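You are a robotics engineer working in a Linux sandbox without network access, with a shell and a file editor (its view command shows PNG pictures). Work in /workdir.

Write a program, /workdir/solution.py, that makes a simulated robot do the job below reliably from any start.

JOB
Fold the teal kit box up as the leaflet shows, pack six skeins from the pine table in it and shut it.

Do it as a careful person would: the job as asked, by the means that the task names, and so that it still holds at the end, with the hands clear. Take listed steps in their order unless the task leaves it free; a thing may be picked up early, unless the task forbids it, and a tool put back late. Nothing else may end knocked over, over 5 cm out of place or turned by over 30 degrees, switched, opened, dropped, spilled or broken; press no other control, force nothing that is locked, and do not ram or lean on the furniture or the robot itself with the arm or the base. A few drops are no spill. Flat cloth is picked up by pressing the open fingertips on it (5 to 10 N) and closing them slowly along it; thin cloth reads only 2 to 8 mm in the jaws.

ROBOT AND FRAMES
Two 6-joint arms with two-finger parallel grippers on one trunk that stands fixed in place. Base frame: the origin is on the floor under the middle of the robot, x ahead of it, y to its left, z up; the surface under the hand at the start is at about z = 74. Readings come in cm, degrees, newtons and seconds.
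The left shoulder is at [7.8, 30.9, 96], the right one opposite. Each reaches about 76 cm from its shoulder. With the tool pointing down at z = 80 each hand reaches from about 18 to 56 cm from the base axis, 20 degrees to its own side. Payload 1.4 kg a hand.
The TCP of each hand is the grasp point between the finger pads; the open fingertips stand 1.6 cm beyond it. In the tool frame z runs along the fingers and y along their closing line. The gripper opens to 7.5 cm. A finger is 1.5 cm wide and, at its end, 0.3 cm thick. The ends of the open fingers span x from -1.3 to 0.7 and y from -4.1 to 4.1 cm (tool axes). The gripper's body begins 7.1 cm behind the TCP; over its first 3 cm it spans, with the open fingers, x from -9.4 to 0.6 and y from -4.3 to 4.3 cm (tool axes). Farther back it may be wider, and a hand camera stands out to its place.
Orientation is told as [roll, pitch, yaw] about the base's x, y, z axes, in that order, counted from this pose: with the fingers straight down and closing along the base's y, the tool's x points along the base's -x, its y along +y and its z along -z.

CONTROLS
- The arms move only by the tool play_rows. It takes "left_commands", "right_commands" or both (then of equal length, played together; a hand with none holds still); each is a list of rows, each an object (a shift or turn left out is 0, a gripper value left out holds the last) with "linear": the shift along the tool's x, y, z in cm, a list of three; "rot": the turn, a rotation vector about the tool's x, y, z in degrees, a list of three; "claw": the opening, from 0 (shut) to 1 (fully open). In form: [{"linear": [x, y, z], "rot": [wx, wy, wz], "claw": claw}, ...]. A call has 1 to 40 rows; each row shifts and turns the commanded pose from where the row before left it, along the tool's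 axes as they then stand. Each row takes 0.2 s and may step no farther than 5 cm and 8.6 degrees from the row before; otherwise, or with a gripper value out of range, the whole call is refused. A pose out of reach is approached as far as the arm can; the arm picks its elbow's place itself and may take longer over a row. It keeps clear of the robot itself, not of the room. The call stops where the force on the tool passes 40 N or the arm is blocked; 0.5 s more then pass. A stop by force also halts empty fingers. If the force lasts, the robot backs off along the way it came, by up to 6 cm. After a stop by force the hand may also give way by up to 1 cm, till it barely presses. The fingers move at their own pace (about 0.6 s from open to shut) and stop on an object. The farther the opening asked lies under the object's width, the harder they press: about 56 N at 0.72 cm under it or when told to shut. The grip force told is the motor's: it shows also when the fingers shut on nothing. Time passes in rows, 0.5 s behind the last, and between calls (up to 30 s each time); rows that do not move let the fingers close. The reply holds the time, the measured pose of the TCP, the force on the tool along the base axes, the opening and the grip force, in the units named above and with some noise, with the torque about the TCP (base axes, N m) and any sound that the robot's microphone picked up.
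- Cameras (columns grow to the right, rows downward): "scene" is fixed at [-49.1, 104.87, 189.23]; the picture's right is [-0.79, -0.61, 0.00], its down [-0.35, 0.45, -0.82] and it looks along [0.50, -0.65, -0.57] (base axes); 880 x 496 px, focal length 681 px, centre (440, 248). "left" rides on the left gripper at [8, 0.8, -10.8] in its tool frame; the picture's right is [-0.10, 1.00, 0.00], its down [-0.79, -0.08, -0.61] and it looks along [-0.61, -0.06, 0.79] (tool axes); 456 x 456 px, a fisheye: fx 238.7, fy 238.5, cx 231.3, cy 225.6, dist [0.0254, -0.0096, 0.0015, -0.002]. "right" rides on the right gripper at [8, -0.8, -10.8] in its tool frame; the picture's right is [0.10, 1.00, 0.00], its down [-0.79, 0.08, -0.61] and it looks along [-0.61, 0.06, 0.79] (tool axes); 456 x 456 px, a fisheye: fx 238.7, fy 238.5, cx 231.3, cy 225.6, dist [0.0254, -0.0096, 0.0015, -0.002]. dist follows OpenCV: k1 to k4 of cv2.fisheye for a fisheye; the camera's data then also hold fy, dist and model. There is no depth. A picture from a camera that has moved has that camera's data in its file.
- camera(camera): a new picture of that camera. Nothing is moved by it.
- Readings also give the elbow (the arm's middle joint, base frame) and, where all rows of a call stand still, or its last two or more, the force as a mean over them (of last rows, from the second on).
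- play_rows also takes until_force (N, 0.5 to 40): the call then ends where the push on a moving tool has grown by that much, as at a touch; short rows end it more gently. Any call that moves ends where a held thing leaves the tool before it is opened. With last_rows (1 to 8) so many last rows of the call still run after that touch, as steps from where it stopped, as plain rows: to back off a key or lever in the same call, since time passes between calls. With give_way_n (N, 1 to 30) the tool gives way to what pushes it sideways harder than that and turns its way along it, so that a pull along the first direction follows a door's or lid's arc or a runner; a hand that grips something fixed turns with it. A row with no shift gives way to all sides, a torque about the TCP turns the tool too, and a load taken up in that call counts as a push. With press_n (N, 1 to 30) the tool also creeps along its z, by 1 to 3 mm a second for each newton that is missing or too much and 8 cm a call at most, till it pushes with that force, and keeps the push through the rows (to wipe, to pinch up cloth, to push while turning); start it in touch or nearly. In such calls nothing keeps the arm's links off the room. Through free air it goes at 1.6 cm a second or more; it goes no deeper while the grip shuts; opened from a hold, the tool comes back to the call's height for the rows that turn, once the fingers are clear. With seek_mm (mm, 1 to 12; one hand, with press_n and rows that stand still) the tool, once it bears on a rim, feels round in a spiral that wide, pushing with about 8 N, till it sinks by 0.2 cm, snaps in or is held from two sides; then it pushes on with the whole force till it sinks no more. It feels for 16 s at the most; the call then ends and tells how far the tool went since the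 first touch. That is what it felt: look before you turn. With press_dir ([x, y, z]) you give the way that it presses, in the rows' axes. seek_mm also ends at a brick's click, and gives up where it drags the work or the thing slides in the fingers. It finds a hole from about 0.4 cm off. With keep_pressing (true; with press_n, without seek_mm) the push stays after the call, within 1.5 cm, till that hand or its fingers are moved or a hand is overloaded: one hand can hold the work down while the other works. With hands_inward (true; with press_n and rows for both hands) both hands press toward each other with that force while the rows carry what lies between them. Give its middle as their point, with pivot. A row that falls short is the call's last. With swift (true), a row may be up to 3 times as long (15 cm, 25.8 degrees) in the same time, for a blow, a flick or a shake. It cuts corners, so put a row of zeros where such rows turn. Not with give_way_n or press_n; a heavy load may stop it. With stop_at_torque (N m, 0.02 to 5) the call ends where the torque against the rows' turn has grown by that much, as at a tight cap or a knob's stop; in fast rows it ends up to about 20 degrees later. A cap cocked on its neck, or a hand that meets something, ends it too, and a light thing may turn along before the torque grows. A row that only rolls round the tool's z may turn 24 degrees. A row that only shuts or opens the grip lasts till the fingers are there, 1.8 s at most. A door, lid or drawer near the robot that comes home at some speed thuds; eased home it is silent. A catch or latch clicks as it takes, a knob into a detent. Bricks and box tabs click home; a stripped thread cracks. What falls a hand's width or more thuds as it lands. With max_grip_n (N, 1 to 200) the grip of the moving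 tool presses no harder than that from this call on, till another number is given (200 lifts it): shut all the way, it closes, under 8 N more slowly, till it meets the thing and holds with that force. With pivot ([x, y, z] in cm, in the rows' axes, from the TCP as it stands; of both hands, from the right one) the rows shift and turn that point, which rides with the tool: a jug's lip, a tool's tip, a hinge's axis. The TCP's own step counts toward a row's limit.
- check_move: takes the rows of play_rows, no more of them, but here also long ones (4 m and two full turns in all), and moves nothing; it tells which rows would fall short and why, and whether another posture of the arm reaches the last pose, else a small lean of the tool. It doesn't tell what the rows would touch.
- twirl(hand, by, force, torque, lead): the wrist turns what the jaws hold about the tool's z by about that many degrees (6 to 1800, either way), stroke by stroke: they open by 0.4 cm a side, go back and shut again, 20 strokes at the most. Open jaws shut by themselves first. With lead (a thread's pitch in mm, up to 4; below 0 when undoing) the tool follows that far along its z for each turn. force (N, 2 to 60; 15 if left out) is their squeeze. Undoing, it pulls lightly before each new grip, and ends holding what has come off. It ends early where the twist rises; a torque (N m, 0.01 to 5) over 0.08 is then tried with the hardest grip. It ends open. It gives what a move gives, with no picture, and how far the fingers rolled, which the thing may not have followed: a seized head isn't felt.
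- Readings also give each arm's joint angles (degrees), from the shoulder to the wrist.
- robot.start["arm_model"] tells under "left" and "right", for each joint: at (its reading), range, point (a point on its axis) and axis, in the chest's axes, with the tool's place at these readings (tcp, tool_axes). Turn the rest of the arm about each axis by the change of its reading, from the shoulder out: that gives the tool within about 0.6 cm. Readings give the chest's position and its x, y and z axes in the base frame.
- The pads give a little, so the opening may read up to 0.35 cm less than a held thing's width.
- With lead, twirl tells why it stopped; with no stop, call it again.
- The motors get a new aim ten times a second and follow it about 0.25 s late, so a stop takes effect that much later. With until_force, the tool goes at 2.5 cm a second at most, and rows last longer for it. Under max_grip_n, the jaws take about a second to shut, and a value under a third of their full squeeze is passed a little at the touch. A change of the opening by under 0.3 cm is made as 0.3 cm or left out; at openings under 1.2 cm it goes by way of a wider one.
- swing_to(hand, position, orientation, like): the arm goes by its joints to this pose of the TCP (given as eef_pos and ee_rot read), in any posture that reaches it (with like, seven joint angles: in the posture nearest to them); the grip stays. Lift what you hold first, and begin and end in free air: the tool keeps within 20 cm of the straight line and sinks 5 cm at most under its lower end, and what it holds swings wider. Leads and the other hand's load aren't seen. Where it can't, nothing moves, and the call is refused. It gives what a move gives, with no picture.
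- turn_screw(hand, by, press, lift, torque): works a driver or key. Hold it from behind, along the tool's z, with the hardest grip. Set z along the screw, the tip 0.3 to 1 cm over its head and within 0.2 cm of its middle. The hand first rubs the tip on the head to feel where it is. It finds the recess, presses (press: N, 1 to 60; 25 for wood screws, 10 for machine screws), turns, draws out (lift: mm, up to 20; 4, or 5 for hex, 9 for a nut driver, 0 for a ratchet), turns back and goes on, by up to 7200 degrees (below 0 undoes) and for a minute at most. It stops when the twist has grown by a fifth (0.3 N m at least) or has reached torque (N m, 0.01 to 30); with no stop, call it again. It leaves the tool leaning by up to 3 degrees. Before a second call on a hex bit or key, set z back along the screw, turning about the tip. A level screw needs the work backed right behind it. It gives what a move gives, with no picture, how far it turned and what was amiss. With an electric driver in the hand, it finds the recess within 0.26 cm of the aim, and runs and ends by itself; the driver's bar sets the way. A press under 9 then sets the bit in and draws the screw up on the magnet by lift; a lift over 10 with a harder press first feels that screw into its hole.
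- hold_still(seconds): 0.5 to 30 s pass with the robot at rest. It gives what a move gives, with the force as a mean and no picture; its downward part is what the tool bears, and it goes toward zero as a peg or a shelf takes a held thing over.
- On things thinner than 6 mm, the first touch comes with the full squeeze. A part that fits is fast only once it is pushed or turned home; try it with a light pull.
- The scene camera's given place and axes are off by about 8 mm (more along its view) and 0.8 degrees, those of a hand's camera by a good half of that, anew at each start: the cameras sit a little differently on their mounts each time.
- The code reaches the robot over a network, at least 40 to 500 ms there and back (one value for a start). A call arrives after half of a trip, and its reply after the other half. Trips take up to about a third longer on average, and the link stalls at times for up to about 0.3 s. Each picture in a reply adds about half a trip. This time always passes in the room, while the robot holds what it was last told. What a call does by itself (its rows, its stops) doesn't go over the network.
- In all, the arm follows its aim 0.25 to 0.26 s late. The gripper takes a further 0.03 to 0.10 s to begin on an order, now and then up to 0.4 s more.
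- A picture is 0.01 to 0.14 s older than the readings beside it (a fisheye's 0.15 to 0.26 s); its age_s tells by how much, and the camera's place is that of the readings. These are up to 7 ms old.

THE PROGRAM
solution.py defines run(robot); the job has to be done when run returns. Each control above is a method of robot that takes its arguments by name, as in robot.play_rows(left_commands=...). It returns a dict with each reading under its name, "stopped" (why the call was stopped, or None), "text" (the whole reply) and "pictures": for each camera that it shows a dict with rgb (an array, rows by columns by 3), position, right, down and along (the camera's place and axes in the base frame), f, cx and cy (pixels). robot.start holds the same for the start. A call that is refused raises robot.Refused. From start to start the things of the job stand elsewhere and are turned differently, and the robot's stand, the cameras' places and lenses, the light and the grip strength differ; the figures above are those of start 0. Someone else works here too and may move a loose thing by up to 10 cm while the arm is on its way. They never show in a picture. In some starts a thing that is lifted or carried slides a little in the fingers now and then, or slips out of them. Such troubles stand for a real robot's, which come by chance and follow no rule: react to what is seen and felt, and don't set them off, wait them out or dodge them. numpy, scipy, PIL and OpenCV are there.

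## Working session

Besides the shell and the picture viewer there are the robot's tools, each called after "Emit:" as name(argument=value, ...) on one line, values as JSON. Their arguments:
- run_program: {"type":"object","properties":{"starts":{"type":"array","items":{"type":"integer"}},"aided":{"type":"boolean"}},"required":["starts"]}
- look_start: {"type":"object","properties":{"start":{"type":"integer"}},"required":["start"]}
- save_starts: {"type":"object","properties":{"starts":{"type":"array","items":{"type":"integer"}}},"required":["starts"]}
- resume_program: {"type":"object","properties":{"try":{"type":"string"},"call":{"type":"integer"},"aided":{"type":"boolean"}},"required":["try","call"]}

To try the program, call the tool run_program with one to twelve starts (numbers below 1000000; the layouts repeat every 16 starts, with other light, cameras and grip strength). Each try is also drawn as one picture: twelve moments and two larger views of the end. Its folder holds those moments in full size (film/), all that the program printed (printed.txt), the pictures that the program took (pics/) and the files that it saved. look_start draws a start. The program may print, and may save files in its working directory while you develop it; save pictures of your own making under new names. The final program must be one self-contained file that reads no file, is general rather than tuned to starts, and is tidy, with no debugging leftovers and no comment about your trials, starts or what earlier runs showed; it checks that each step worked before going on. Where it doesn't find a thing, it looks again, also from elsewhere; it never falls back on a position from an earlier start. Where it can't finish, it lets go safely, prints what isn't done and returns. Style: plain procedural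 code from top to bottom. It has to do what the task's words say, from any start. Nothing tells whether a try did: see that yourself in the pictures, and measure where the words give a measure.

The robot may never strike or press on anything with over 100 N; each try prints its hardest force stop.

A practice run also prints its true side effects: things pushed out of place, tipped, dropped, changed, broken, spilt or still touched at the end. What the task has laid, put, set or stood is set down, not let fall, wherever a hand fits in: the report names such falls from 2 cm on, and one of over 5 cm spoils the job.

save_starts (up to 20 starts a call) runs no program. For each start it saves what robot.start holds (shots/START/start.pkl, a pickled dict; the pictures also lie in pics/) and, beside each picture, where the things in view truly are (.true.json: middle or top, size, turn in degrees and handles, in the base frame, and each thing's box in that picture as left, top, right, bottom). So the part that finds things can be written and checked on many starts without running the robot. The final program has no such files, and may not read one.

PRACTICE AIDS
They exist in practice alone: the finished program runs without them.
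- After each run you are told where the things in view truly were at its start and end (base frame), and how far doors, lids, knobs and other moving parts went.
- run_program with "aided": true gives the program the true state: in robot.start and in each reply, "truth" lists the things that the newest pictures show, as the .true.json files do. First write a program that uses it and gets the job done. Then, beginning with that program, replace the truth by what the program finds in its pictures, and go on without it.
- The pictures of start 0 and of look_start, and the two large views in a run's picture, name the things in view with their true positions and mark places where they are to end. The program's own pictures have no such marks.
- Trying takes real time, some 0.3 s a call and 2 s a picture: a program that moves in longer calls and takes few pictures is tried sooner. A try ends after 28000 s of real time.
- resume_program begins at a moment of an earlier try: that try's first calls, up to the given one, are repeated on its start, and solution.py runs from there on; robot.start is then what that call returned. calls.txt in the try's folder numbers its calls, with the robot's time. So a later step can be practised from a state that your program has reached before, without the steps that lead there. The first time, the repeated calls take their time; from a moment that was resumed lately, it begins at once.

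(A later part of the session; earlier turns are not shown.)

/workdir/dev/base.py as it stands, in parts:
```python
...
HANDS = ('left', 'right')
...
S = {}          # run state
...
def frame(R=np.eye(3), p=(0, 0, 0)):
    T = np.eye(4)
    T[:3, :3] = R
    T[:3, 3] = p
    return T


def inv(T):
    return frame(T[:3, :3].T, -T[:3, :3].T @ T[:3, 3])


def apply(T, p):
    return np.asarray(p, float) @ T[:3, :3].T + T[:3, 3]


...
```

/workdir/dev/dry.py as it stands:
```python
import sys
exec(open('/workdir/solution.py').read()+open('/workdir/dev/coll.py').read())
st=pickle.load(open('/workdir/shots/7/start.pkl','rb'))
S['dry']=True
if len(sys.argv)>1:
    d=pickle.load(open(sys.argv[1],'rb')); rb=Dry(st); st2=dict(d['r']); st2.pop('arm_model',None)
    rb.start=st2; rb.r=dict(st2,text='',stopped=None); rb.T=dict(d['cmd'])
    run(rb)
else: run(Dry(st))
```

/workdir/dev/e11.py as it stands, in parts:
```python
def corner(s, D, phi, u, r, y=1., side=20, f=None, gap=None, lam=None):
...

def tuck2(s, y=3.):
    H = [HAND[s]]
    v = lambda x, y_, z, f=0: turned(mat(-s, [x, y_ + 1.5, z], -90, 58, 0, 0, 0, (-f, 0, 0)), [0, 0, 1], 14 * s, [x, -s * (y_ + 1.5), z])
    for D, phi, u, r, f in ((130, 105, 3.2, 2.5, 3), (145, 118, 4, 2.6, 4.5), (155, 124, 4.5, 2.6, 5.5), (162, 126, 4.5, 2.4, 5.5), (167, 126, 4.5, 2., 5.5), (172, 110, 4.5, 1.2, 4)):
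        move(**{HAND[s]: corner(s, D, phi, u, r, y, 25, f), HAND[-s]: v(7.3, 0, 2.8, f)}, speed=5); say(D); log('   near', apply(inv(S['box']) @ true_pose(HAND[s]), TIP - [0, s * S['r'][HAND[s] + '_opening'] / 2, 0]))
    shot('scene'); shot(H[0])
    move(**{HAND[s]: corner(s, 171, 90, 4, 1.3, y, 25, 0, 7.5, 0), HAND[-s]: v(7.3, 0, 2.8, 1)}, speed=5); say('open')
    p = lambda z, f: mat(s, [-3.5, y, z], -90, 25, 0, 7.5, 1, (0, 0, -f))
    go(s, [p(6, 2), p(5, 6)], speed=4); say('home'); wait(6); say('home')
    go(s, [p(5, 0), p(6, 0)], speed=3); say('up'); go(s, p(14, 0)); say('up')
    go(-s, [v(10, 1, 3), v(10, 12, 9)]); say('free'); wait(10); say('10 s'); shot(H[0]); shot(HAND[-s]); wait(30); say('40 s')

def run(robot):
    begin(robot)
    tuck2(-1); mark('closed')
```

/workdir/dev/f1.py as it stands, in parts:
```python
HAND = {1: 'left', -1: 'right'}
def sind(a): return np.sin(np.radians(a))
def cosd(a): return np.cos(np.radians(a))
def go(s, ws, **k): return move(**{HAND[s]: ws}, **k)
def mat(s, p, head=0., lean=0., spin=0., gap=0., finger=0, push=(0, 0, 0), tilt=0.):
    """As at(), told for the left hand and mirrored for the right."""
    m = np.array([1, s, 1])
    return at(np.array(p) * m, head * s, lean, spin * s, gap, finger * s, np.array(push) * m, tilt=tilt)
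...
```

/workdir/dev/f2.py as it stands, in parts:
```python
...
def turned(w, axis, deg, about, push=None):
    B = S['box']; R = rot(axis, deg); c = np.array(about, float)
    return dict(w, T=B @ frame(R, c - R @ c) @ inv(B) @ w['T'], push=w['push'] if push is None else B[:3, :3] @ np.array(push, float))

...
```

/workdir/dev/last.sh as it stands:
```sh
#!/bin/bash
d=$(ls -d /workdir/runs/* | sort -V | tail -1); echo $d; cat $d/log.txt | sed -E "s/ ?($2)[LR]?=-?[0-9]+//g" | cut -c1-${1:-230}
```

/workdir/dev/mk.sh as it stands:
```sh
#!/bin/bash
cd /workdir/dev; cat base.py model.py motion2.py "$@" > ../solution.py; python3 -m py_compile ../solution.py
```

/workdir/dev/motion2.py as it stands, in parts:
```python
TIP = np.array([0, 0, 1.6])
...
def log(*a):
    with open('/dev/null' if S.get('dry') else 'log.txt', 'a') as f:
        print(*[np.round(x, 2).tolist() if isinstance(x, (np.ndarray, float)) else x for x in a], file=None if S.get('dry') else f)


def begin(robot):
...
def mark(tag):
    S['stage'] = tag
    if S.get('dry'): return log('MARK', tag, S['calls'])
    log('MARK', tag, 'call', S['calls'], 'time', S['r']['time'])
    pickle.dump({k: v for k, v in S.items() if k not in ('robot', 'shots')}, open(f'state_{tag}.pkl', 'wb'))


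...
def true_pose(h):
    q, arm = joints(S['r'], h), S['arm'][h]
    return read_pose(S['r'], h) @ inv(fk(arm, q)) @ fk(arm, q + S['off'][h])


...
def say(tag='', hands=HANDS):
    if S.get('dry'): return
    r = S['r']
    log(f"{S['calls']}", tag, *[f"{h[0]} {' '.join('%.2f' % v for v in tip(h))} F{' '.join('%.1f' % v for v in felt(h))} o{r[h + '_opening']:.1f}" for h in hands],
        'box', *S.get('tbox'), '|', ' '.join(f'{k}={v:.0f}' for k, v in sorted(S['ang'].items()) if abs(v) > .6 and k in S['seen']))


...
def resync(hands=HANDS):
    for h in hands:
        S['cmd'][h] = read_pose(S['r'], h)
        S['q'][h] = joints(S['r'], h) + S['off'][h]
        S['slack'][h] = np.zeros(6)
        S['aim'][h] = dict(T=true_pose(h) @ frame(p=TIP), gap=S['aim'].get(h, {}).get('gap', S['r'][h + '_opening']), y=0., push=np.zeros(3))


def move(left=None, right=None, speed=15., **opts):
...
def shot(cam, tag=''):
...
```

```bash
cd /workdir/dev
python3 - <<'E'
s=open('e11.py').read()
i=s.index("    for D, phi, u, r, f in ((130")
head=s[:i]; tail=s[i:s.index("def run")]
head+='''
def tuck2(s, y=3.):
    H = [HAND[s]]
    v = lambda x, y_, z, f=0: turned(mat(-s, [x, y_ + 1.5, z], -90, 58, 0, 0, 0, (-f, 0, 0)), [0, 0, 1], 14 * s, [x, -s * (y_ + 1.5), z])
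'''
tail=tail.replace("((130, 100, 3.2, 2.4, 2), (145, 102, 4, 2.4, 3), (157, 104, 4.5, 2.4, 4), (165, 104, 4.5, 2.1, 4), (171, 98, 4.5, 1.3, 4))","((130, 105, 3.2, 2.5, 3), (145, 118, 4, 2.6, 4.5), (155, 124, 4.5, 2.6, 5.5), (162, 126, 4.5, 2.4, 5.5), (167, 126, 4.5, 2., 5.5), (172, 110, 4.5, 1.2, 4))")
tail=tail.replace("corner(s, D, phi, u, r, y, 25), HAND","corner(s, D, phi, u, r, y, 25, f), HAND").replace("speed=5); say(D)","speed=5); say(D); log('   near', apply(inv(S['box']) @ true_pose(HAND[s]), TIP - [0, s * S['r'][HAND[s] + '_opening'] / 2, 0]))")
open('e11.py','w').write(head+tail+'''def run(robot):
    begin(robot)
    tuck2(-1); mark('closed')
''')
E
./mk.sh f1.py f2.py f4.py f5.py f6.py e11.py; python3 dry.py /workdir/runs/051_start7/state_behind.pkl
```

```text
resumed /workdir/runs/051_start7/state_behind.pkl
   near [-2.52, -3.45, 12.18]
TIGHT 254 hands 4.5 finger/finger
   near [-3.05, -3.49, 9.36]
TIGHT 255 hands 4.2 finger/finger
   near [-2.94, -3.38, 7.78]
TIGHT 256 hands 4.3 finger/finger
   near [-3.07, -3.29, 6.79]
TIGHT 257 hands 4.1 finger/finger
   near [-3.41, -3.24, 5.61]
TIGHT 258 hands 3.8 finger/finger
   near [-3.65, -2.89, 5.53]
TIGHT 261 hands 4.2 finger/finger
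TIGHT 262 platr 4.0 finger
MARK closed 270
```

Emit:
resume_program(try="051_start7", call=252, aided=true)

```text
start 7: the program ran to its end; ended at 576 s after 18 calls; force stops 0; side effects: kit box lid is still touched; picture: runs/052_start7/film.png
truly, at the start (base frame, cm): teal kit box middle [38.8, 3.0, 74.1], turned -88.0 degrees; skein middle [23.3, -20.6, 75.3], turned -82.0 degrees; teal kit box inside top [39.0, 3.0, 74.3], turned -88.0 degrees; skein middle [47.6, 26.2, 75.3], turned -132.0 degrees; skein middle [30.4, 23.2, 75.3], turned -168.0 degrees; skein middle [47.4, -24.0, 75.3], turned 50.0 degrees; skein middle [39.3, 24.1, 75.3], turned -139.0 degrees; skein middle [30.8, -19.7, 75.3], turned -31.0 degrees; teal kit box right front ear middle [29.7, -9.3, 74.1], turned to -0.0 degrees (shut 90.0, open 0.0); teal kit box right side middle [39.2, -9.0, 74.1], turned to 0.0 degrees (shut 90.0, open 0.0); teal kit box left side middle [38.5, 15.0, 74.1], turned to 0.0 degrees (shut 90.0, open 0.0); teal kit box left front ear middle [29.0, 14.7, 74.1], turned to -0.0 degrees (shut 90.0, open 0.0); teal kit box front wall middle [29.5, 2.7, 74.1], turned to -0.0 degrees (shut 90.0, open 0.0); teal kit box wall top middle [26.8, 2.7, 74.1], turned to -0.0 degrees (shut 90.0, open 0.0); teal kit box inner wall middle [24.2, 2.6, 74.1], turned to -0.0 degrees (shut 90.0, open 0.0); teal kit box right back ear middle [48.4, -8.7, 74.1], turned to 0.0 degrees (shut 90.0, open 0.0)
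truly, at the end (base frame, cm): teal kit box middle [29.7, -0.7, 74.1], turned -94.0 degrees; teal kit box inside top [29.9, -0.7, 74.3], turned -94.0 degrees; skein middle [47.6, 26.2, 75.3], turned -132.0 degrees; skein middle [30.4, 23.2, 75.3], turned -168.0 degrees; skein middle [47.4, -24.0, 75.3], turned 50.0 degrees; skein middle [39.2, 24.3, 75.3], turned -138.0 degrees; skein middle [30.8, -19.7, 75.3], turned -31.0 degrees; teal kit box lid flap middle [28.7, -0.6, 88.9], turned to 47.1 degrees (shut 90.0, open 0.0); teal kit box lid middle [34.5, -1.1, 83.6], turned to 58.5 degrees (shut 90.0, open 0.0); teal kit box right lid wing middle [32.2, -10.1, 82.8], turned to 91.3 degrees (shut 90.0, open 0.0); teal kit box wall top middle [23.2, -0.2, 78.9], turned to 84.7 degrees (shut 90.0, open 0.0); teal kit box left lid wing middle [33.5, 8.1, 82.8], turned to 94.5 degrees (shut 90.0, open 0.0); teal kit box left back ear middle [36.9, 5.8, 76.5], turned to 88.0 degrees (shut 90.0, open 0.0); teal kit box inner wall middle [23.5, -0.3, 76.6], turned to 94.4 degrees (shut 90.0, open 0.0); teal kit box front wall middle [22.8, -0.2, 76.5], turned to 89.4 degrees (shut 90.0, open 0.0); teal kit box right side middle [29.0, -10.4, 76.5], turned to 89.0 degrees (shut 90.0, open 0.0)
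truly, parts that move: teal kit box right front ear turns from 90 (shut) to 0 (open) degrees: -0 at the start, -0 to 89.6 on the way, 89.6 at the end; teal kit box right side turns from 90 (shut) to 0 (open) degrees: 0 at the start, 0 to 89 on the way, 89 at the end; teal kit box left side turns from 90 (shut) to 0 (open) degrees: 0 at the start, 0 to 90.1 on the way, 89.4 at the end; teal kit box left front ear turns from 90 (shut) to 0 (open) degrees: -0 at the start, -0 to -0 on the way, -0 at the end; teal kit box front wall turns from 90 (shut) to 0 (open) degrees: -0 at the start, -0 to 90.5 on the way, 89.4 at the end; teal kit box wall top turns from 90 (shut) to 0 (open) degrees: -0 at the start, -0 to 84.7 on the way, 84.7 at the end; teal kit box inner wall turns from 90 (shut) to 0 (open) degrees: -0 at the start, -0 to 100.2 on the way, 94.4 at the end; teal kit box right back ear turns from 90 (shut) to 0 (open) degrees: 0 at the start, 0 to 90 on the way, 88.1 at the end
```

```bash
cd /workdir/dev; ./last.sh 250 'bear|fear|front|inner|rim|side'
```

```text
/workdir/runs/052_start7
resumed /workdir/runs/051_start7/state_behind.pkl
253 130 l 6.28 1.73 2.82 F-1.7 -0.9 -0.4 o0.0 r 0.14 -3.58 12.07 F2.6 0.7 -4.0 o3.7 box 33.5 -0.2 74.1 2.0 0 | back=90 flap=95 lid=43 wingL=95 wingR=92
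   near [-3.63, -3.64, 12.54]
254 145 l 6.11 1.71 2.76 F-3.2 -0.4 -0.1 o0.0 r -1.26 -3.71 9.90 F5.8 1.5 -5.8 o4.1 box 33.4 -0.3 74.1 2.0 0 | back=90 flap=95 lid=59 wingL=95 wingR=92
   near [-5.26, -3.81, 9.64]
255 155 l 6.14 1.72 2.73 F-4.2 -0.5 -0.0 o0.0 r -1.73 -3.91 7.98 F6.2 0.8 -2.2 o4.1 box 33.4 -0.4 74.1 4.0 0 | back=88 flap=93 lid=74 wingR=92
   near [-5.74, -4.02, 7.29]
256 162 l 6.19 1.73 2.72 F-4.4 -0.3 0.2 o0.0 r -1.86 -3.88 7.98 F8.8 2.9 -6.4 o4.1 box 33.4 -0.4 74.1 4.0 0 | back=88 flap=93 lid=75 wingR=92
   near [-5.77, -3.94, 6.95]
257 167 l 6.26 1.77 2.71 F-4.4 -0.6 0.0 o0.0 r -1.85 -3.87 7.85 F10.5 4.6 -10.3 o4.2 box 33.4 -0.4 74.1 4.0 0 | back=87 flap=92 lid=76 wingR=92
   near [-5.8, -3.92, 6.81]
258 172 l 6.45 1.80 2.70 F-3.3 -0.6 -0.1 o0.0 r -1.27 -3.67 7.59 F9.6 5.6 -13.8 o4.6 box 33.4 -0.4 74.1 4.0 0 | back=86 flap=90 lid=78 wingR=92
   near [-5.74, -3.71, 6.75]
261 open l 6.33 1.54 2.72 F-0.2 0.7 0.9 o0.0 r -1.33 -3.15 6.60 F-0.2 0.4 -1.4 o7.5 box 32.7 -0.3 74.1 3.0 0 | back=90 flap=55 lid=78 wingR=91
262 home l 6.32 1.53 2.72 F-0.1 0.8 1.1 o0.0 r -3.15 -3.43 5.48 F0.7 1.3 -8.3 o7.5 box 31.4 -0.5 74.1 1.0 0 | back=90 flap=31 lid=86 wingR=91
263 home l 6.30 1.53 2.72 F-0.2 0.8 1.2 o0.0 r -3.16 -3.44 5.46 F0.6 1.2 -8.1 o7.5 box 31.4 -0.5 74.1 1.0 0 | back=90 flap=29 lid=86 wingR=91
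264 up l 6.24 1.55 2.72 F-0.0 0.7 1.1 o0.0 r -3.00 -3.28 6.31 F-0.5 0.3 1.0 o7.5 box 31.3 -0.5 74.1 1.0 0 | back=90 flap=44 lid=82 wingR=91
265 up l 6.24 1.55 2.72 F-0.0 0.7 1.1 o0.0 r -3.03 -3.34 14.39 F-0.1 0.5 0.0 o7.5 box 30.0 -0.7 74.2 -3.0 0 | back=70 flap=47 lid=58 wingL=94 wingR=91
266 free l 9.66 13.61 8.94 F0.7 -0.7 -1.4 o0.0 r -3.03 -3.32 14.40 F-0.2 0.5 -0.0 o7.5 box 29.9 -0.7 74.2 -3.0 0 | back=70 flap=47 lid=58 wingL=94 wingR=91
267 10 s l 9.72 13.62 8.99 F0.9 -0.7 -1.3 o0.0 r -3.01 -3.24 14.48 F0.0 0.6 -0.5 o7.5 box 29.8 -0.7 74.2 -4.0 0 | back=69 flap=47 lid=58 wingL=94 wingR=91
270 40 s l 9.79 13.63 9.13 F0.8 -0.8 -1.2 o0.0 r -3.04 -3.20 14.66 F0.3 0.8 -1.4 o7.5 box 29.7 -0.7 74.1 -4.0 0 | back=69 flap=47 lid=58 wingL=94 wingR=91
MARK closed call 270 time 576.0
```

```bash
cd /workdir/dev; python3 - <<'E'
s=open('e11.py').read()
i=s.index("    for D, phi, u, r, f in ((130"); j=s.index("    shot('scene'); shot(H[0])")
s=s[:i]+'''    for D, phi, u, r, f, g in ((130, 105, 3.2, 3., 4, 3), (145, 112, 4, 3.3, 6, 5), (145, 112, 4, 3.3, 8, 6), (152, 112, 4.3, 3.3, 8, 6), (158, 112, 4.5, 3.2, 8, 6), (164, 112, 4.5, 2.6, 8, 6), (170, 105, 4.5, 1.8, 6, 5)):
        w = corner(s, D, phi, u, r, y, 25, f); w['push'] = S['box'][:3, :3] @ (f * np.array([-cosd(D), 0, -sind(D)]) + np.array([-sind(D), 0, cosd(D)]))
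        move(**{HAND[s]: w, HAND[-s]: v(7.3, 0, 2.8, g)}, speed=5); say(D); log('   near', apply(inv(S['box']) @ true_pose(HAND[s]), TIP - [0, s * S['r'][HAND[s] + '_opening'] / 2, 0]))
'''+s[j:]
open('e11.py','w').write(s)
E
./mk.sh f1.py f2.py f4.py f5.py f6.py e11.py
```

```text
(no output)
```

Emit:
resume_program(try="051_start7", call=252, aided=true)

```text
start 7: the program ran to its end; ended at 578 s after 19 calls; force stops 0; side effects: none; picture: runs/053_start7/film.png
truly, at the start (base frame, cm): teal kit box middle [38.8, 3.0, 74.1], turned -88.0 degrees; skein middle [23.3, -20.6, 75.3], turned -82.0 degrees; teal kit box inside top [39.0, 3.0, 74.3], turned -88.0 degrees; skein middle [47.6, 26.2, 75.3], turned -132.0 degrees; skein middle [30.4, 23.2, 75.3], turned -168.0 degrees; skein middle [47.4, -24.0, 75.3], turned 50.0 degrees; skein middle [39.3, 24.1, 75.3], turned -139.0 degrees; skein middle [30.8, -19.7, 75.3], turned -31.0 degrees; teal kit box right front ear middle [29.7, -9.3, 74.1], turned to -0.0 degrees (shut 90.0, open 0.0); teal kit box right side middle [39.2, -9.0, 74.1], turned to 0.0 degrees (shut 90.0, open 0.0); teal kit box left side middle [38.5, 15.0, 74.1], turned to 0.0 degrees (shut 90.0, open 0.0); teal kit box left front ear middle [29.0, 14.7, 74.1], turned to -0.0 degrees (shut 90.0, open 0.0); teal kit box front wall middle [29.5, 2.7, 74.1], turned to -0.0 degrees (shut 90.0, open 0.0); teal kit box wall top middle [26.8, 2.7, 74.1], turned to -0.0 degrees (shut 90.0, open 0.0); teal kit box inner wall middle [24.2, 2.6, 74.1], turned to -0.0 degrees (shut 90.0, open 0.0); teal kit box right back ear middle [48.4, -8.7, 74.1], turned to 0.0 degrees (shut 90.0, open 0.0)
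truly, at the end (base frame, cm): teal kit box middle [31.1, -0.8, 74.1], turned -87.0 degrees; teal kit box inside top [31.3, -0.8, 74.3], turned -87.0 degrees; skein middle [47.6, 26.2, 75.3], turned -132.0 degrees; skein middle [30.4, 23.2, 75.3], turned -168.0 degrees; skein middle [47.4, -24.0, 75.3], turned 50.0 degrees; skein middle [39.2, 24.3, 75.3], turned -138.0 degrees; skein middle [30.8, -19.7, 75.3], turned -31.0 degrees; teal kit box wall top middle [24.5, -1.1, 78.9], turned to 80.2 degrees (shut 90.0, open 0.0); teal kit box lid middle [31.8, -0.8, 78.5], turned to 95.4 degrees (shut 90.0, open 0.0); teal kit box left back ear middle [37.4, 6.5, 76.5], turned to 89.4 degrees (shut 90.0, open 0.0); teal kit box inner wall middle [24.9, -1.1, 76.7], turned to 98.9 degrees (shut 90.0, open 0.0); teal kit box front wall middle [24.2, -1.2, 76.5], turned to 89.5 degrees (shut 90.0, open 0.0); teal kit box lid flap middle [25.4, -1.1, 76.3], turned to 84.1 degrees (shut 90.0, open 0.0); teal kit box right lid wing middle [32.1, -10.0, 76.7], turned to 90.5 degrees (shut 90.0, open 0.0); teal kit box right side middle [31.6, -10.5, 76.5], turned to 89.8 degrees (shut 90.0, open 0.0); teal kit box left side middle [30.7, 8.8, 76.5], turned to 89.7 degrees (shut 90.0, open 0.0)
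truly, parts that move: teal kit box right front ear turns from 90 (shut) to 0 (open) degrees: -0 at the start, -0 to 89.6 on the way, 89.6 at the end; teal kit box right side turns from 90 (shut) to 0 (open) degrees: 0 at the start, 0 to 89.8 on the way, 89.8 at the end; teal kit box left side turns from 90 (shut) to 0 (open) degrees: 0 at the start, 0 to 89.7 on the way, 89.7 at the end; teal kit box left front ear turns from 90 (shut) to 0 (open) degrees: -0 at the start, -0 to -0 on the way, -0 at the end; teal kit box front wall turns from 90 (shut) to 0 (open) degrees: -0 at the start, -0 to 89.5 on the way, 89.5 at the end; teal kit box wall top turns from 90 (shut) to 0 (open) degrees: -0 at the start, -0 to 80.2 on the way, 80.2 at the end; teal kit box inner wall turns from 90 (shut) to 0 (open) degrees: -0 at the start, -0 to 99 on the way, 98.9 at the end; teal kit box right back ear turns from 90 (shut) to 0 (open) degrees: 0 at the start, 0 to 90 on the way, 89.3 at the end
```

```bash
cd /workdir/dev; ./last.sh 250 'bear|fear|front|inner|rim|side|wing'
```

```text
/workdir/runs/053_start7
resumed /workdir/runs/051_start7/state_behind.pkl
253 130 l 6.22 1.71 2.72 F-1.8 -0.6 -0.3 o0.0 r 0.00 -3.88 11.74 F3.2 0.5 -3.4 o4.3 box 33.4 -0.4 74.1 3.0 0 | back=90 flap=91 lid=47
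   near [-4.2, -3.93, 11.86]
254 145 l 5.73 1.81 2.63 F-3.4 -0.5 -0.1 o0.0 r -0.96 -4.89 8.71 F3.1 0.1 2.5 o4.6 box 33.3 -0.9 74.1 9.0 0 | back=90 flap=97 lid=67
   near [-5.43, -4.96, 7.83]
255 145 l 5.57 1.84 2.65 F-3.9 -1.0 -0.4 o0.0 r -0.89 -5.12 8.67 F4.2 0.2 1.6 o4.6 box 33.2 -1.0 74.1 10.0 0 | back=90 flap=98 lid=68
   near [-5.35, -5.18, 7.75]
256 152 l 5.60 1.87 2.64 F-4.0 -1.0 -0.2 o0.0 r -0.92 -5.22 7.80 F3.7 0.3 3.5 o4.6 box 33.1 -1.1 74.1 11.0 0 | back=87 flap=99 lid=77
   near [-5.39, -5.3, 6.5]
257 158 l 5.63 1.87 2.64 F-4.1 -1.0 -0.3 o0.0 r -1.02 -5.28 7.05 F4.1 0.7 2.5 o4.6 box 33.1 -1.1 74.1 11.0 0 | back=86 flap=99 lid=82
   near [-5.45, -5.38, 5.44]
258 164 l 5.66 1.89 2.64 F-4.2 -1.0 -0.3 o0.0 r -1.12 -5.33 6.47 F4.8 1.3 1.5 o4.6 box 33.2 -1.2 74.1 12.0 0 | back=87 flap=97 lid=85
   near [-5.46, -5.43, 4.9]
259 170 l 6.12 1.97 2.62 F-3.7 -1.1 0.1 o0.0 r -0.75 -5.06 6.28 F3.6 2.0 0.0 o4.6 box 33.5 -0.9 74.2 11.0 0 | back=87 flap=97 lid=86
   near [-5.19, -5.11, 4.92]
262 open l 5.97 1.72 2.64 F0.3 0.1 0.7 o0.0 r -1.59 -3.41 6.30 F-0.6 -0.4 0.9 o7.5 box 32.6 -0.4 74.1 5.0 0 | back=87 flap=92 lid=85
263 home l 5.95 1.69 2.65 F0.5 0.1 0.8 o0.0 r -3.63 -3.82 4.68 F-0.1 0.3 -4.3 o7.5 box 31.1 -0.8 74.1 3.0 0 | back=88 flap=84 lid=95
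264 home l 5.96 1.68 2.66 F0.4 0.3 0.9 o0.0 r -3.61 -3.82 4.66 F-0.2 0.2 -4.1 o7.5 box 31.1 -0.8 74.1 3.0 0 | back=88 flap=84 lid=95
265 up l 5.95 1.67 2.66 F0.5 0.2 0.9 o0.0 r -3.42 -3.15 6.07 F-0.4 -0.2 1.5 o7.5 box 31.1 -0.8 74.1 3.0 0 | back=88 flap=84 lid=95
266 up l 5.95 1.67 2.67 F0.5 0.2 0.9 o0.0 r -3.51 -3.29 14.14 F-0.4 -0.3 1.5 o7.5 box 31.1 -0.8 74.1 3.0 0 | back=88 flap=84 lid=95
267 free l 9.52 13.62 8.76 F0.5 -0.4 -0.7 o0.0 r -3.50 -3.30 14.15 F-0.4 -0.3 1.5 o7.5 box 31.1 -0.8 74.1 3.0 0 | back=88 flap=84 lid=95
268 10 s l 9.61 13.64 8.85 F0.4 -0.5 -1.0 o0.0 r -3.47 -3.22 14.26 F-0.1 -0.0 0.7 o7.5 box 31.1 -0.8 74.1 3.0 0 | back=88 flap=84 lid=95
271 40 s l 9.74 13.67 9.04 F0.4 -0.8 -1.2 o0.0 r -3.41 -3.10 14.44 F0.2 0.2 -0.4 o7.5 box 31.1 -0.8 74.1 3.0 0 | back=88 flap=84 lid=95
MARK closed call 271 time 578.3
```

```bash
cd /workdir/dev
cat view.py; cat fitflat.py; cat calfit.py
```

```text
import sys,pickle,cv2,numpy as np
def montage(ims,cols,path,labels=None,scale=1):
    h=max(i.shape[0] for i in ims); w=max(i.shape[1] for i in ims)
    rows=(len(ims)+cols-1)//cols
    M=np.zeros((h*rows,w*cols,3),np.uint8)
    for k,i in enumerate(ims):
        i=np.ascontiguousarray(i).copy()
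        if labels: cv2.putText(i,str(labels[k]),(3,14),0,.5,(0,0,0),3);cv2.putText(i,str(labels[k]),(3,14),0,.5,(255,255,0),1)
        M[k//cols*h:k//cols*h+i.shape[0],k%cols*w:k%cols*w+i.shape[1]]=i
    if scale!=1: M=cv2.resize(M,None,fx=scale,fy=scale,interpolation=cv2.INTER_CUBIC if scale>1 else cv2.INTER_AREA)
    cv2.imwrite(path,M[...,::-1])
if __name__=='__main__':
    import glob
    d=pickle.load(open(glob.glob(f'/workdir/runs/{int(sys.argv[1]):03d}_*/shots.pkl')[0],'rb'))['shots']
    idx=eval(sys.argv[2]) if len(sys.argv)>2 else range(len(d))
    idx=[i for i in idx if i<len(d)]
    cols=int(sys.argv[3]) if len(sys.argv)>3 else 3
    montage([d[i]['pic']['rgb'] for i in idx],cols,'/workdir/tmp/v.png',[f"{i} {d[i]['cam']} {d[i]['tag']}" for i in idx],float(sys.argv[4]) if len(sys.argv)>4 else 1)
    print(len(d))
exec(open('base.py').read()+open('model.py').read())
from scipy.optimize import least_squares
from scipy.ndimage import map_coordinates
from view import montage
def tealness(rgb):
    x=cv2.GaussianBlur(rgb.astype(np.float32),(0,0),.7)
    return ((x[...,1]+x[...,2])/2-x[...,0])/(x.sum(-1)/3+12)
def inside(poly,p): return cv2.pointPolygonTest(np.float32(poly),(float(p[0]),float(p[1])),False)>=0
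def flat_samples():
    out=[]
    polys=[v[3] for v in PANELS.values()]
    for poly in polys:
        for a,b in zip(poly,poly[1:]+poly[:1]):
            a,b=np.array(a),np.array(b);L=np.linalg.norm(b-a)
            if L<.9: continue
            t=(b-a)/L;n=np.array([-t[1],t[0]])
            if inside(poly,(a+b)/2+n*.05): n=-n
            for s in np.arange(.35,L-.3,.5):
                p=a+t*s
                if any(inside(q,p+n*d) for q in polys for d in (.1,.4,.8)): continue
                out.append(np.r_[p,n])
    return np.array(out)
E=flat_samples()
def fit(pic,C):
    """C: camera in box axes."""
    tn=tealness(pic['rgb']); dark=pic['rgb'].astype(float).mean(-1)
    for span in (40,25,15,8,5,3,3):
        N=np.c_[E[:,2:],0*E[:,0]]; P=np.c_[E[:,:2],0*E[:,0]]
        P[:,2]=np.where(((C[:3,3]-P)*N).sum(1)>0,0,CARD)
        Tn=np.c_[-E[:,3],E[:,2],0*E[:,0]]
        uv=project(pic,apply(inv(C),P)); t=project(pic,apply(inv(C),P+.01*Tn))-uv; n=np.c_[t[:,1],-t[:,0]];n/=np.linalg.norm(n,axis=1)[:,None]
        n*=np.sign(((project(pic,apply(inv(C),P+.01*N))-uv)*n).sum(1))[:,None]
        s=np.arange(-span-3,span+3.1,.5)
        X=uv[:,None]+n[:,None]*s[None,:,None]
        v=map_coordinates(tn,[X[...,1],X[...,0]],order=1,cval=np.nan)
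        a,b=v[:,:-12],v[:,12:]
        g=v[:,4:-8]-v[:,8:-4]
        g=np.where((a>.3)&(b<-.2),g,0); g=np.nan_to_num(g)
        k=(g/(1+(s[6:-6]/span)**2)).argmax(1); i=np.arange(len(k)); ok=g[i,k]>.15
        mid=(a[i,k]+b[i,k])/2
        w=np.stack([v[i,k+j] for j in range(13)],1)
        off=s[k]+.5*(np.clip((w-b[i,k][:,None])/(a[i,k]-b[i,k]+1e-6)[:,None],0,1).sum(1)-.5)
        tgt=uv+n*off[:,None]
        def res(x):
            D=C@frame(from_rotvec(x[:3]),x[3:])
            return ((project(pic,apply(inv(D),P[ok]))-tgt[ok])*n[ok]).sum(1)
        o=least_squares(res,np.zeros(6),loss='cauchy',f_scale=max(.5,span/5))
        C=C@frame(from_rotvec(o.x[:3]),o.x[3:])
    return C,ok.sum(),np.median(abs(o.fun)),ok,o.fun
def rect(pic,C,res=30):
    u,v=np.meshgrid(np.arange(30,-19,-1/res),np.arange(16,-16,-1/res),indexing='ij')
    P=apply(inv(C),np.stack([u,v,0*u+CARD/2],-1))
    m=project(pic,P).astype(np.float32)
    return cv2.remap(pic['rgb'],m[...,0],m[...,1],cv2.INTER_CUBIC)
if __name__=='__main__':
    D=pickle.load(open('../runs/003_start7/shots.pkl','rb'));d=D['shots']
    B=frame(Rz(1.75),[38.8,3.0,74.0]);R=[];out=[]
    for i,s in enumerate(d[:25]):
        C0=inv(B)@cam_frame(s['pic'])
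        C,n,m,ok,f=fit(s['pic'],C0)
        txt=''
        if s['cam']!='scene':
            T=read_pose(s['r'],s['cam']); M=inv(T)@cam_frame(s['pic'])
            Tt=B@C@inv(M); Dl=inv(T)@Tt
            txt=f"tool err (tool axes) {Dl[:3,3].round(2)} rot {rotvec(Dl[:3,:3]).round(1)} base {(Tt-T)[:3,3].round(2)}"
            out.append((s['cam'],joints(s['r'],s['cam']),T,Tt,ik(D['arm'][s['cam']],s['cmd'][s['cam']],joints(s['r'],s['cam']))[0]))
        print(i,s['cam'],n,round(m,2),txt)
        R.append(rect(s['pic'],C,30))
    pickle.dump(out,open('../tmp/cal.pkl','wb'))
    R=np.array(R[1:],np.float32); ok=(R.max(-1)>90)
    R[~ok]=np.nan
    A=np.nan_to_num(np.nanmedian(R,0)).astype(np.uint8)
    for poly in [v[3] for v in PANELS.values()]+SLOTS:
        cv2.polylines(A,[np.int32([[(16-y)*30*16,(30-x)*30*16] for x,y in poly])],True,(255,0,0),1,cv2.LINE_AA,4)
    cv2.imwrite('../tmp/v.png',A[...,::-1])
exec(open('base.py').read())
from scipy.optimize import least_squares
out=pickle.load(open('../tmp/cal.pkl','rb')); arms=pickle.load(open('../runs/003_start7/shots.pkl','rb'))['arm']
def grav(arm,q):
    T,p,a=fk(arm,q,True)
    ms=[(1.4,(p[1]+p[2])/2,1),(1.0,(p[2]+p[3])/2,2),(.45,p[4],3),(.4,p[5],4),(.6,apply(T,[-4.4,0,-10]),5)]
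    return np.array([sum(np.cross(c-p[j],[0,0,-9.81*m])@a[j]/100 for m,c,k in ms if k>=j) for j in range(6)])
for h in HANDS:
    D=[o for o in out if o[0]==h]
    G=np.array([grav(arms[h],o[1]) for o in D]); 
    print(h); 
    for o,g in zip(D,G):
        print((ik(arms[h],o[3],o[1])[0]-ik(arms[h],o[2],o[1])[0]).round(2),g.round(2),(o[4]-o[1]).round(1))
    for mode in range(4):
        def res(x):
            r=[]
            for o,g in zip(D,G):
                dq=x[:6]+(x[12:18]*g if mode&1 else 0)+(x[18:24]*np.tanh((o[4]-o[1])/.2) if mode&2 else 0)
                T=o[2]@inv(fk(arms[h],o[1]))@fk(arms[h],o[1]+dq)@frame(from_rotvec(x[6:9]),x[9:12])
                E=inv(T)@o[3]; r.append(np.r_[E[:3,3],rotvec(E[:3,:3])*.25])
            return np.r_[np.concatenate(r),x[:6]*.03,x[6:9]*.2,x[9:12]*.2,x[12:]*.05]
        o=least_squares(res,np.zeros(24)); r=o.fun[:6*len(D)].reshape(-1,6)
        print(mode,'rms',r.std(0).round(2),o.x.round(2).reshape(-1,6).tolist())
```

```bash
cd /workdir; python3 - <<'E'
import pickle,cv2,numpy as np
ims=[]
for run,idx in (('034',[0,1,2]),('040',[0,1]),('047',[0,1,3,6]),('053',[1,2,3])):
    d=pickle.load(open(f'runs/{run}_start7/shots.pkl','rb'))['shots']
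    print(run,[(i,s['cam'],s['tag']) for i,s in enumerate(d)])
    ims+=[d[i]['pic']['rgb'] for i in idx if i<len(d) and d[i]['cam']!='scene']
ims=ims[:12]
while len(ims)%4: ims.append(ims[0]*0)
cv2.imwrite('tmp/v.png',np.vstack([np.hstack(ims[i:i+4]) for i in range(0,len(ims),4)])[:,:,::-1])
E
```

```text
034 [(0, 'left', ''), (1, 'right', ''), (2, 'right', ''), (3, 'scene', ''), (4, 'right', '')]
040 [(0, 'right', ''), (1, 'left', '')]
047 [(0, 'right', 'behind'), (1, 'right', 'up'), (2, 'scene', ''), (3, 'right', 'beside'), (4, 'right', 'nip'), (5, 'right', 'behind'), (6, 'scene', ''), (7, 'right', ''), (8, 'right', 'behind'), (9, 'right', 'up'), (10, 'right', 'over'), (11, 'right', 'nip'), (12, 'right', 'after')]
053 [(0, 'scene', ''), (1, 'right', ''), (2, 'right', ''), (3, 'left', '')]
```

View /workdir/tmp/v.png

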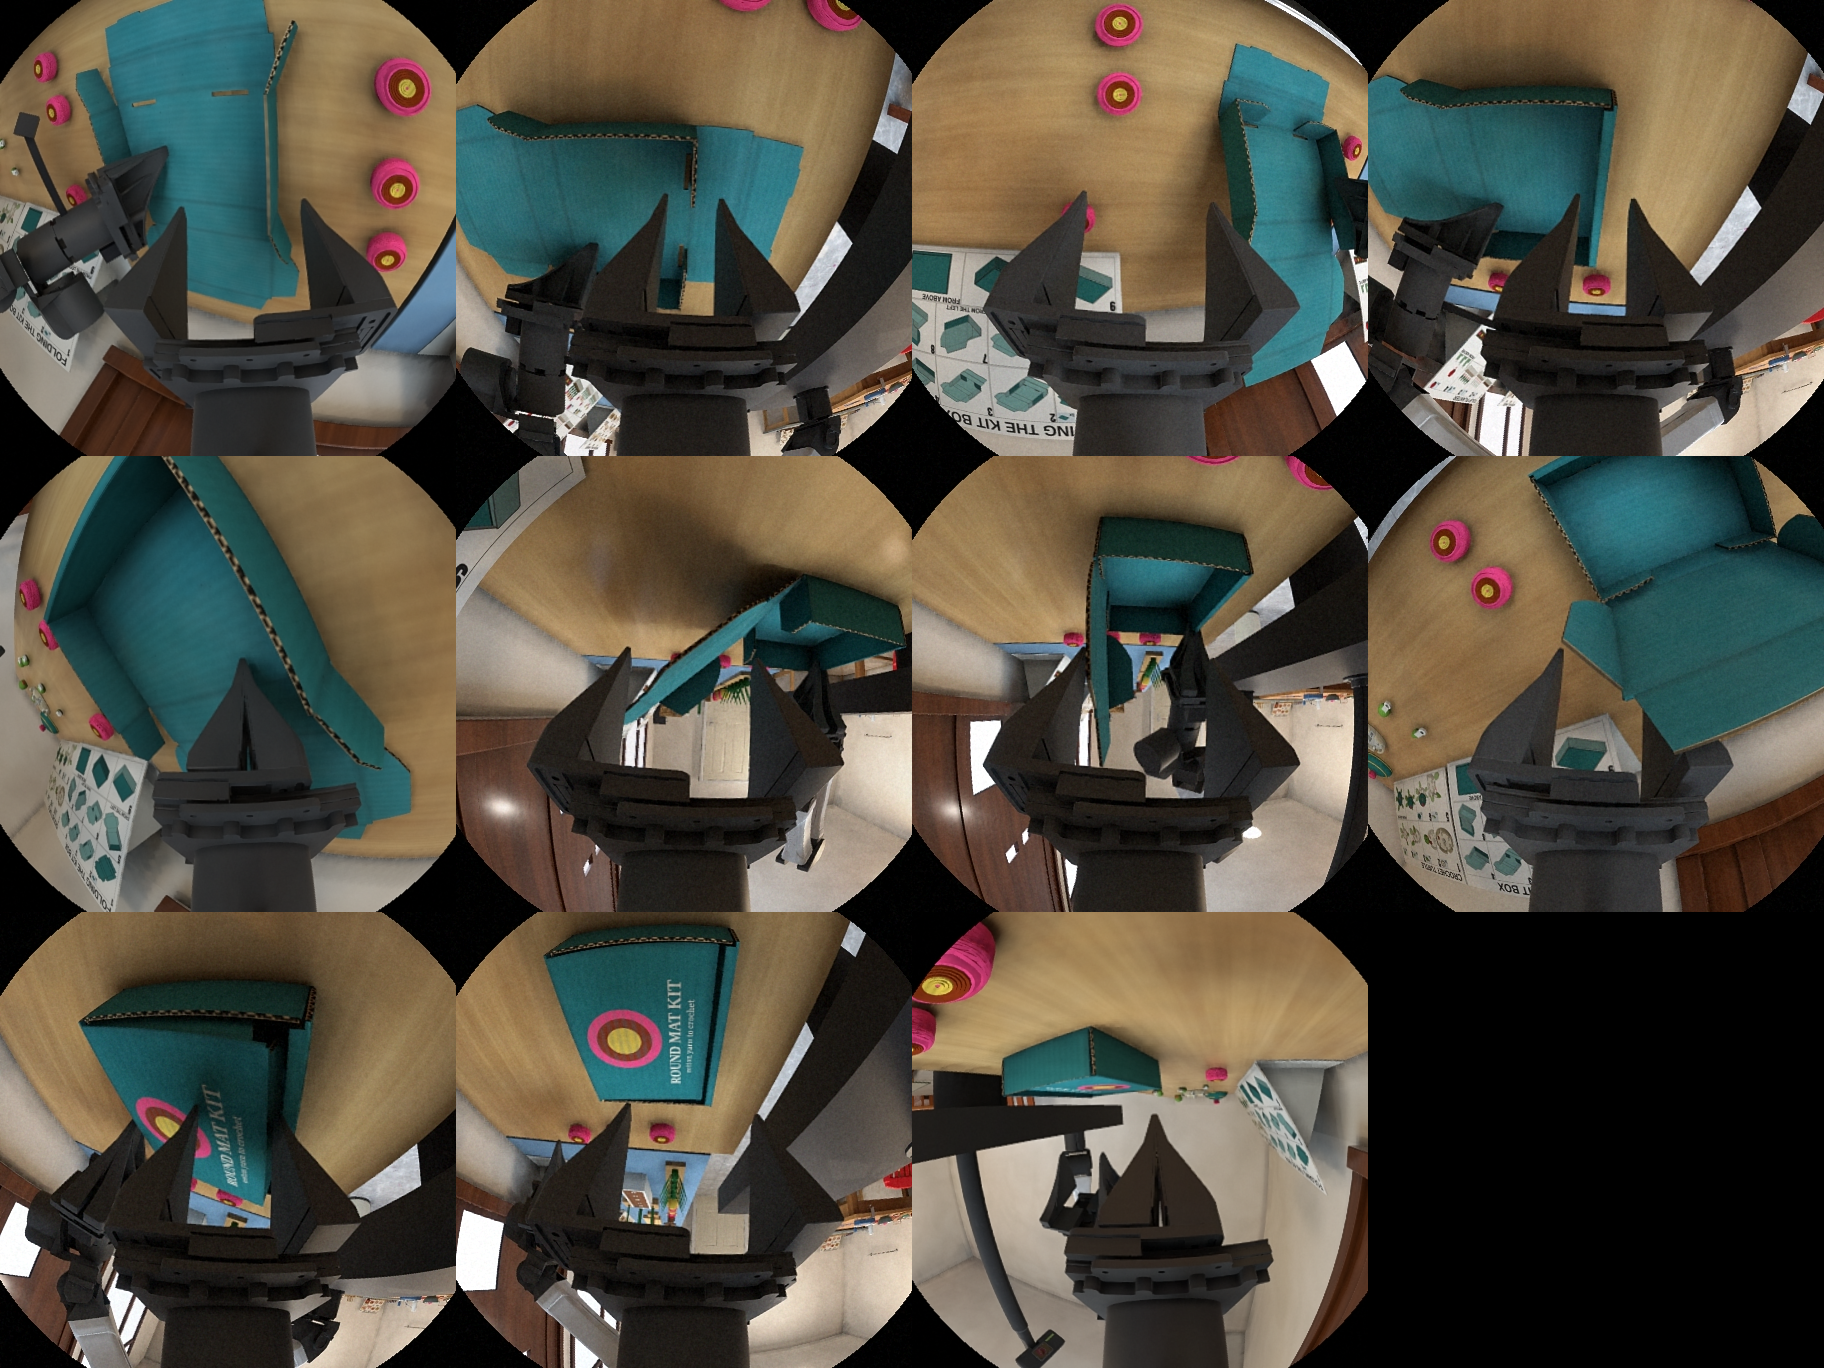

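```bash
cd /workdir/dev; cat > e12.py <<'E'

POSES = [([5, 6, 24], -90, 0, 0), ([-5, 2, 16], -90, 10, 0), ([0, 12, 16], -90, 8, 90), ([0, 3, 14], -90, 38, 90), ([-4, 4, 16], 0, 0, -135),
         ([-4, 4, 15], 0, 0, -40), ([10, 2, 17], 0, 10, 20), ([9, 2, 16], -90, 12, -30), ([5, -3, 18], -90, 40, 0), ([7, -2, 22], 0, 15, -55),
         ([-8, -3, 12], 0, 10, -90), ([2, 0, 10], -125, 25, 98), ([0, -4, 10], -90, 45, 0), ([5, 6, 24], -90, 0, 0)]
def run(robot):
    begin(robot)
    S['off'] = {h: np.zeros(6) for h in HANDS}; resync()
    S['box'] = frame(p=[39, 0, 74]); S['tbox0'] = S.get('tbox')
    home = lambda s: mat(s, [-6, 30, 22], -90, 0, 60, 7.5)
    move(home(1), home(-1), speed=25)
    for s in (1, -1):
        for p, head, lean, spin in POSES:
            go(s, mat(s, p, head, lean, spin, 7.5), speed=25); shot(HAND[s])
            if not S.get('dry'): S['shots'][-1].update(slack=S['slack'][HAND[s]].copy(), q=S['q'][HAND[s]].copy())
        go(s, home(s), speed=25)
    shot('scene')
E
./mk.sh f1.py f2.py e12.py; python3 dry.py; cd ..; python3 - <<'E'
import pickle
for k in range(16):
    st=pickle.load(open(f'shots/{k}/start.pkl','rb'))
    print(k,st['left_eef_pos'],st['left_ee_rot'],st['right_eef_pos'],st['right_ee_rot'],st['left_opening'])
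E
```

```text
UNREACHABLE 2 left [2.25, 12.0, 23.5] [31.0, 38.0, 52.0, 88.0, 90.0, -44.0] 2.61
UNREACHABLE 14 left [8.44, 2.22, 16.78] [32.0, 66.0, 14.0, 88.0, 94.0, 45.0] 5.07
UNREACHABLE 16 left [9.95, 2.0, 16.95] [31.0, 66.0, 14.0, 88.0, 95.0, 44.0] 10.8
UNREACHABLE 20 left [6.71, -2.14, 21.43] [42.0, 62.0, 14.0, 88.0, 95.0, -18.0] 13.65
UNREACHABLE 22 left [4.0, -2.2, 20.0] [46.0, 63.0, 14.0, 88.0, 100.0, -17.0] 10.74
UNREACHABLE 28 left [4.29, 4.57, 22.0] [37.0, 51.0, 31.0, 88.0, 85.0, -53.0] 6.32
UNREACHABLE 30 left [3.78, 8.67, 23.78] [35.0, 51.0, 28.0, 88.0, 90.0, -49.0] 13.12
UNREACHABLE 31 right [2.25, -12.0, 23.5] [31.0, 38.0, 51.0, 88.0, 90.0, -44.0] 2.75
UNREACHABLE 43 right [8.44, -2.22, 16.78] [32.0, 66.0, 14.0, 88.0, 94.0, 45.0] 5.3
UNREACHABLE 45 right [9.95, -2.0, 16.95] [31.0, 67.0, 14.0, 88.0, 95.0, 44.0] 11.02
UNREACHABLE 49 right [6.71, 2.14, 21.43] [42.0, 62.0, 14.0, 88.0, 95.0, -18.0] 13.97
UNREACHABLE 51 right [4.0, 2.2, 20.0] [46.0, 63.0, 14.0, 88.0, 100.0, -17.0] 11.07
UNREACHABLE 57 right [4.17, -4.33, 21.67] [37.0, 49.0, 35.0, 88.0, 84.0, -53.0] 3.31
UNREACHABLE 59 right [3.62, -9.0, 23.75] [34.0, 49.0, 32.0, 88.0, 90.0, -48.0] 11.62
0 [28.47, 43.61, 95.2] [0.7, 0.0, 0.3] [23.77, -48.88, 99.5] [-0.7, 0.2, -0.3] 7.5
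1 [27.09, 44.89, 99.21] [0.6, 0.0, 0.2] [25.24, -47.59, 98.21] [-0.8, 0.2, -0.3] 7.49
2 [31.43, 10.46, 95.18] [0.2, 0.6, -0.3] [37.27, -28.02, 95.19] [0.4, 0.0, 0.0] 7.5
3 [34.02, 50.55, 95.32] [0.8, -0.1, 0.4] [35.43, -17.16, 95.22] [0.3, 0.2, 0.0] 7.51
4 [26.34, 7.34, 101.43] [-0.6, 0.2, -0.1] [28.49, -56.97, 95.29] [-0.8, 0.0, -0.2] 7.51
5 [27.57, 44.45, 95.2] [0.4, 0.4, 0.1] [36.08, -15.96, 95.35] [0.6, -0.1, -0.1] 7.51
6 [27.0, 4.52, 95.26] [0.1, -0.4, -0.3] [32.56, -22.21, 97.56] [0.6, -0.1, 0.0] 7.5
7 [33.54, 20.77, 97.48] [-0.3, -0.1, 0.0] [31.62, -10.39, 95.23] [0.6, 0.0, 0.2] 7.51
8 [28.38, 43.14, 94.98] [0.3, 0.6, 0.0] [32.8, -21.81, 95.19] [0.4, 0.1, -0.1] 7.5
9 [33.72, 51.09, 95.33] [1.0, -0.2, 0.1] [28.79, -16.9, 99.5] [0.5, -0.2, -0.2] 7.51
10 [33.76, 20.55, 95.17] [0.1, -0.2, 0.0] [28.04, -43.72, 100.03] [-0.6, 0.1, -0.1] 7.5
11 [33.61, 21.09, 95.22] [0.1, -0.7, 0.0] [28.92, -42.53, 100.58] [-0.7, -0.1, -0.1] 7.49
12 [35.17, 48.52, 95.2] [0.8, -0.1, 0.2] [34.01, -19.97, 95.23] [0.5, -0.1, 0.0] 7.49
13 [31.97, 9.11, 95.3] [-0.6, 0.0, -0.2] [29.33, -15.85, 101.24] [0.5, -0.1, -0.1] 7.5
14 [30.18, 14.18, 101.23] [-0.4, 0.0, -0.1] [31.44, -11.19, 95.32] [0.8, -0.4, 0.1] 7.5
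15 [30.09, 14.69, 100.35] [0.2, -0.4, -0.2] [36.03, -16.03, 95.23] [0.5, -0.1, 0.0] 7.5
```

```bash
cd /workdir/dev; python3 - <<'E'
s=open('e12.py').read()
i=s.index('POSES'); j=s.index('def run')
s=s[:i]+'''POSES = [([-1, 6, 20], -90, 6, 0), ([-5, 2, 16], -90, 10, 0), ([0, 12, 16], -90, 8, 90), ([0, 3, 14], -90, 38, 90), ([-4, 4, 16], 0, 0, -135),
         ([-4, 4, 15], 0, 0, -40), ([8, 4, 14], 0, 15, 20), ([9, 2, 16], -90, 15, -30), ([5, -3, 18], -90, 40, 0), ([5, 2, 20], -30, 20, -25),
         ([-8, -3, 12], 0, 10, -90), ([2, 0, 10], -125, 25, 98), ([0, -4, 10], -90, 45, 0), ([-1, 6, 20], -90, 6, 0)]
'''+s[j:]
s=s.replace("[-6, 30, 22], -90, 0, 60","[-9, 28, 21], -90, 0, 60")
open('e12.py','w').write(s)
E
./mk.sh f1.py f2.py e12.py; python3 dry.py
```

```text
TIGHT 22 hands 3.0 j5/finger
TIGHT 24 hands 3.0 j5/finger
TIGHT 51 hands 3.0 finger/j5
TIGHT 53 hands 3.0 finger/j5
```

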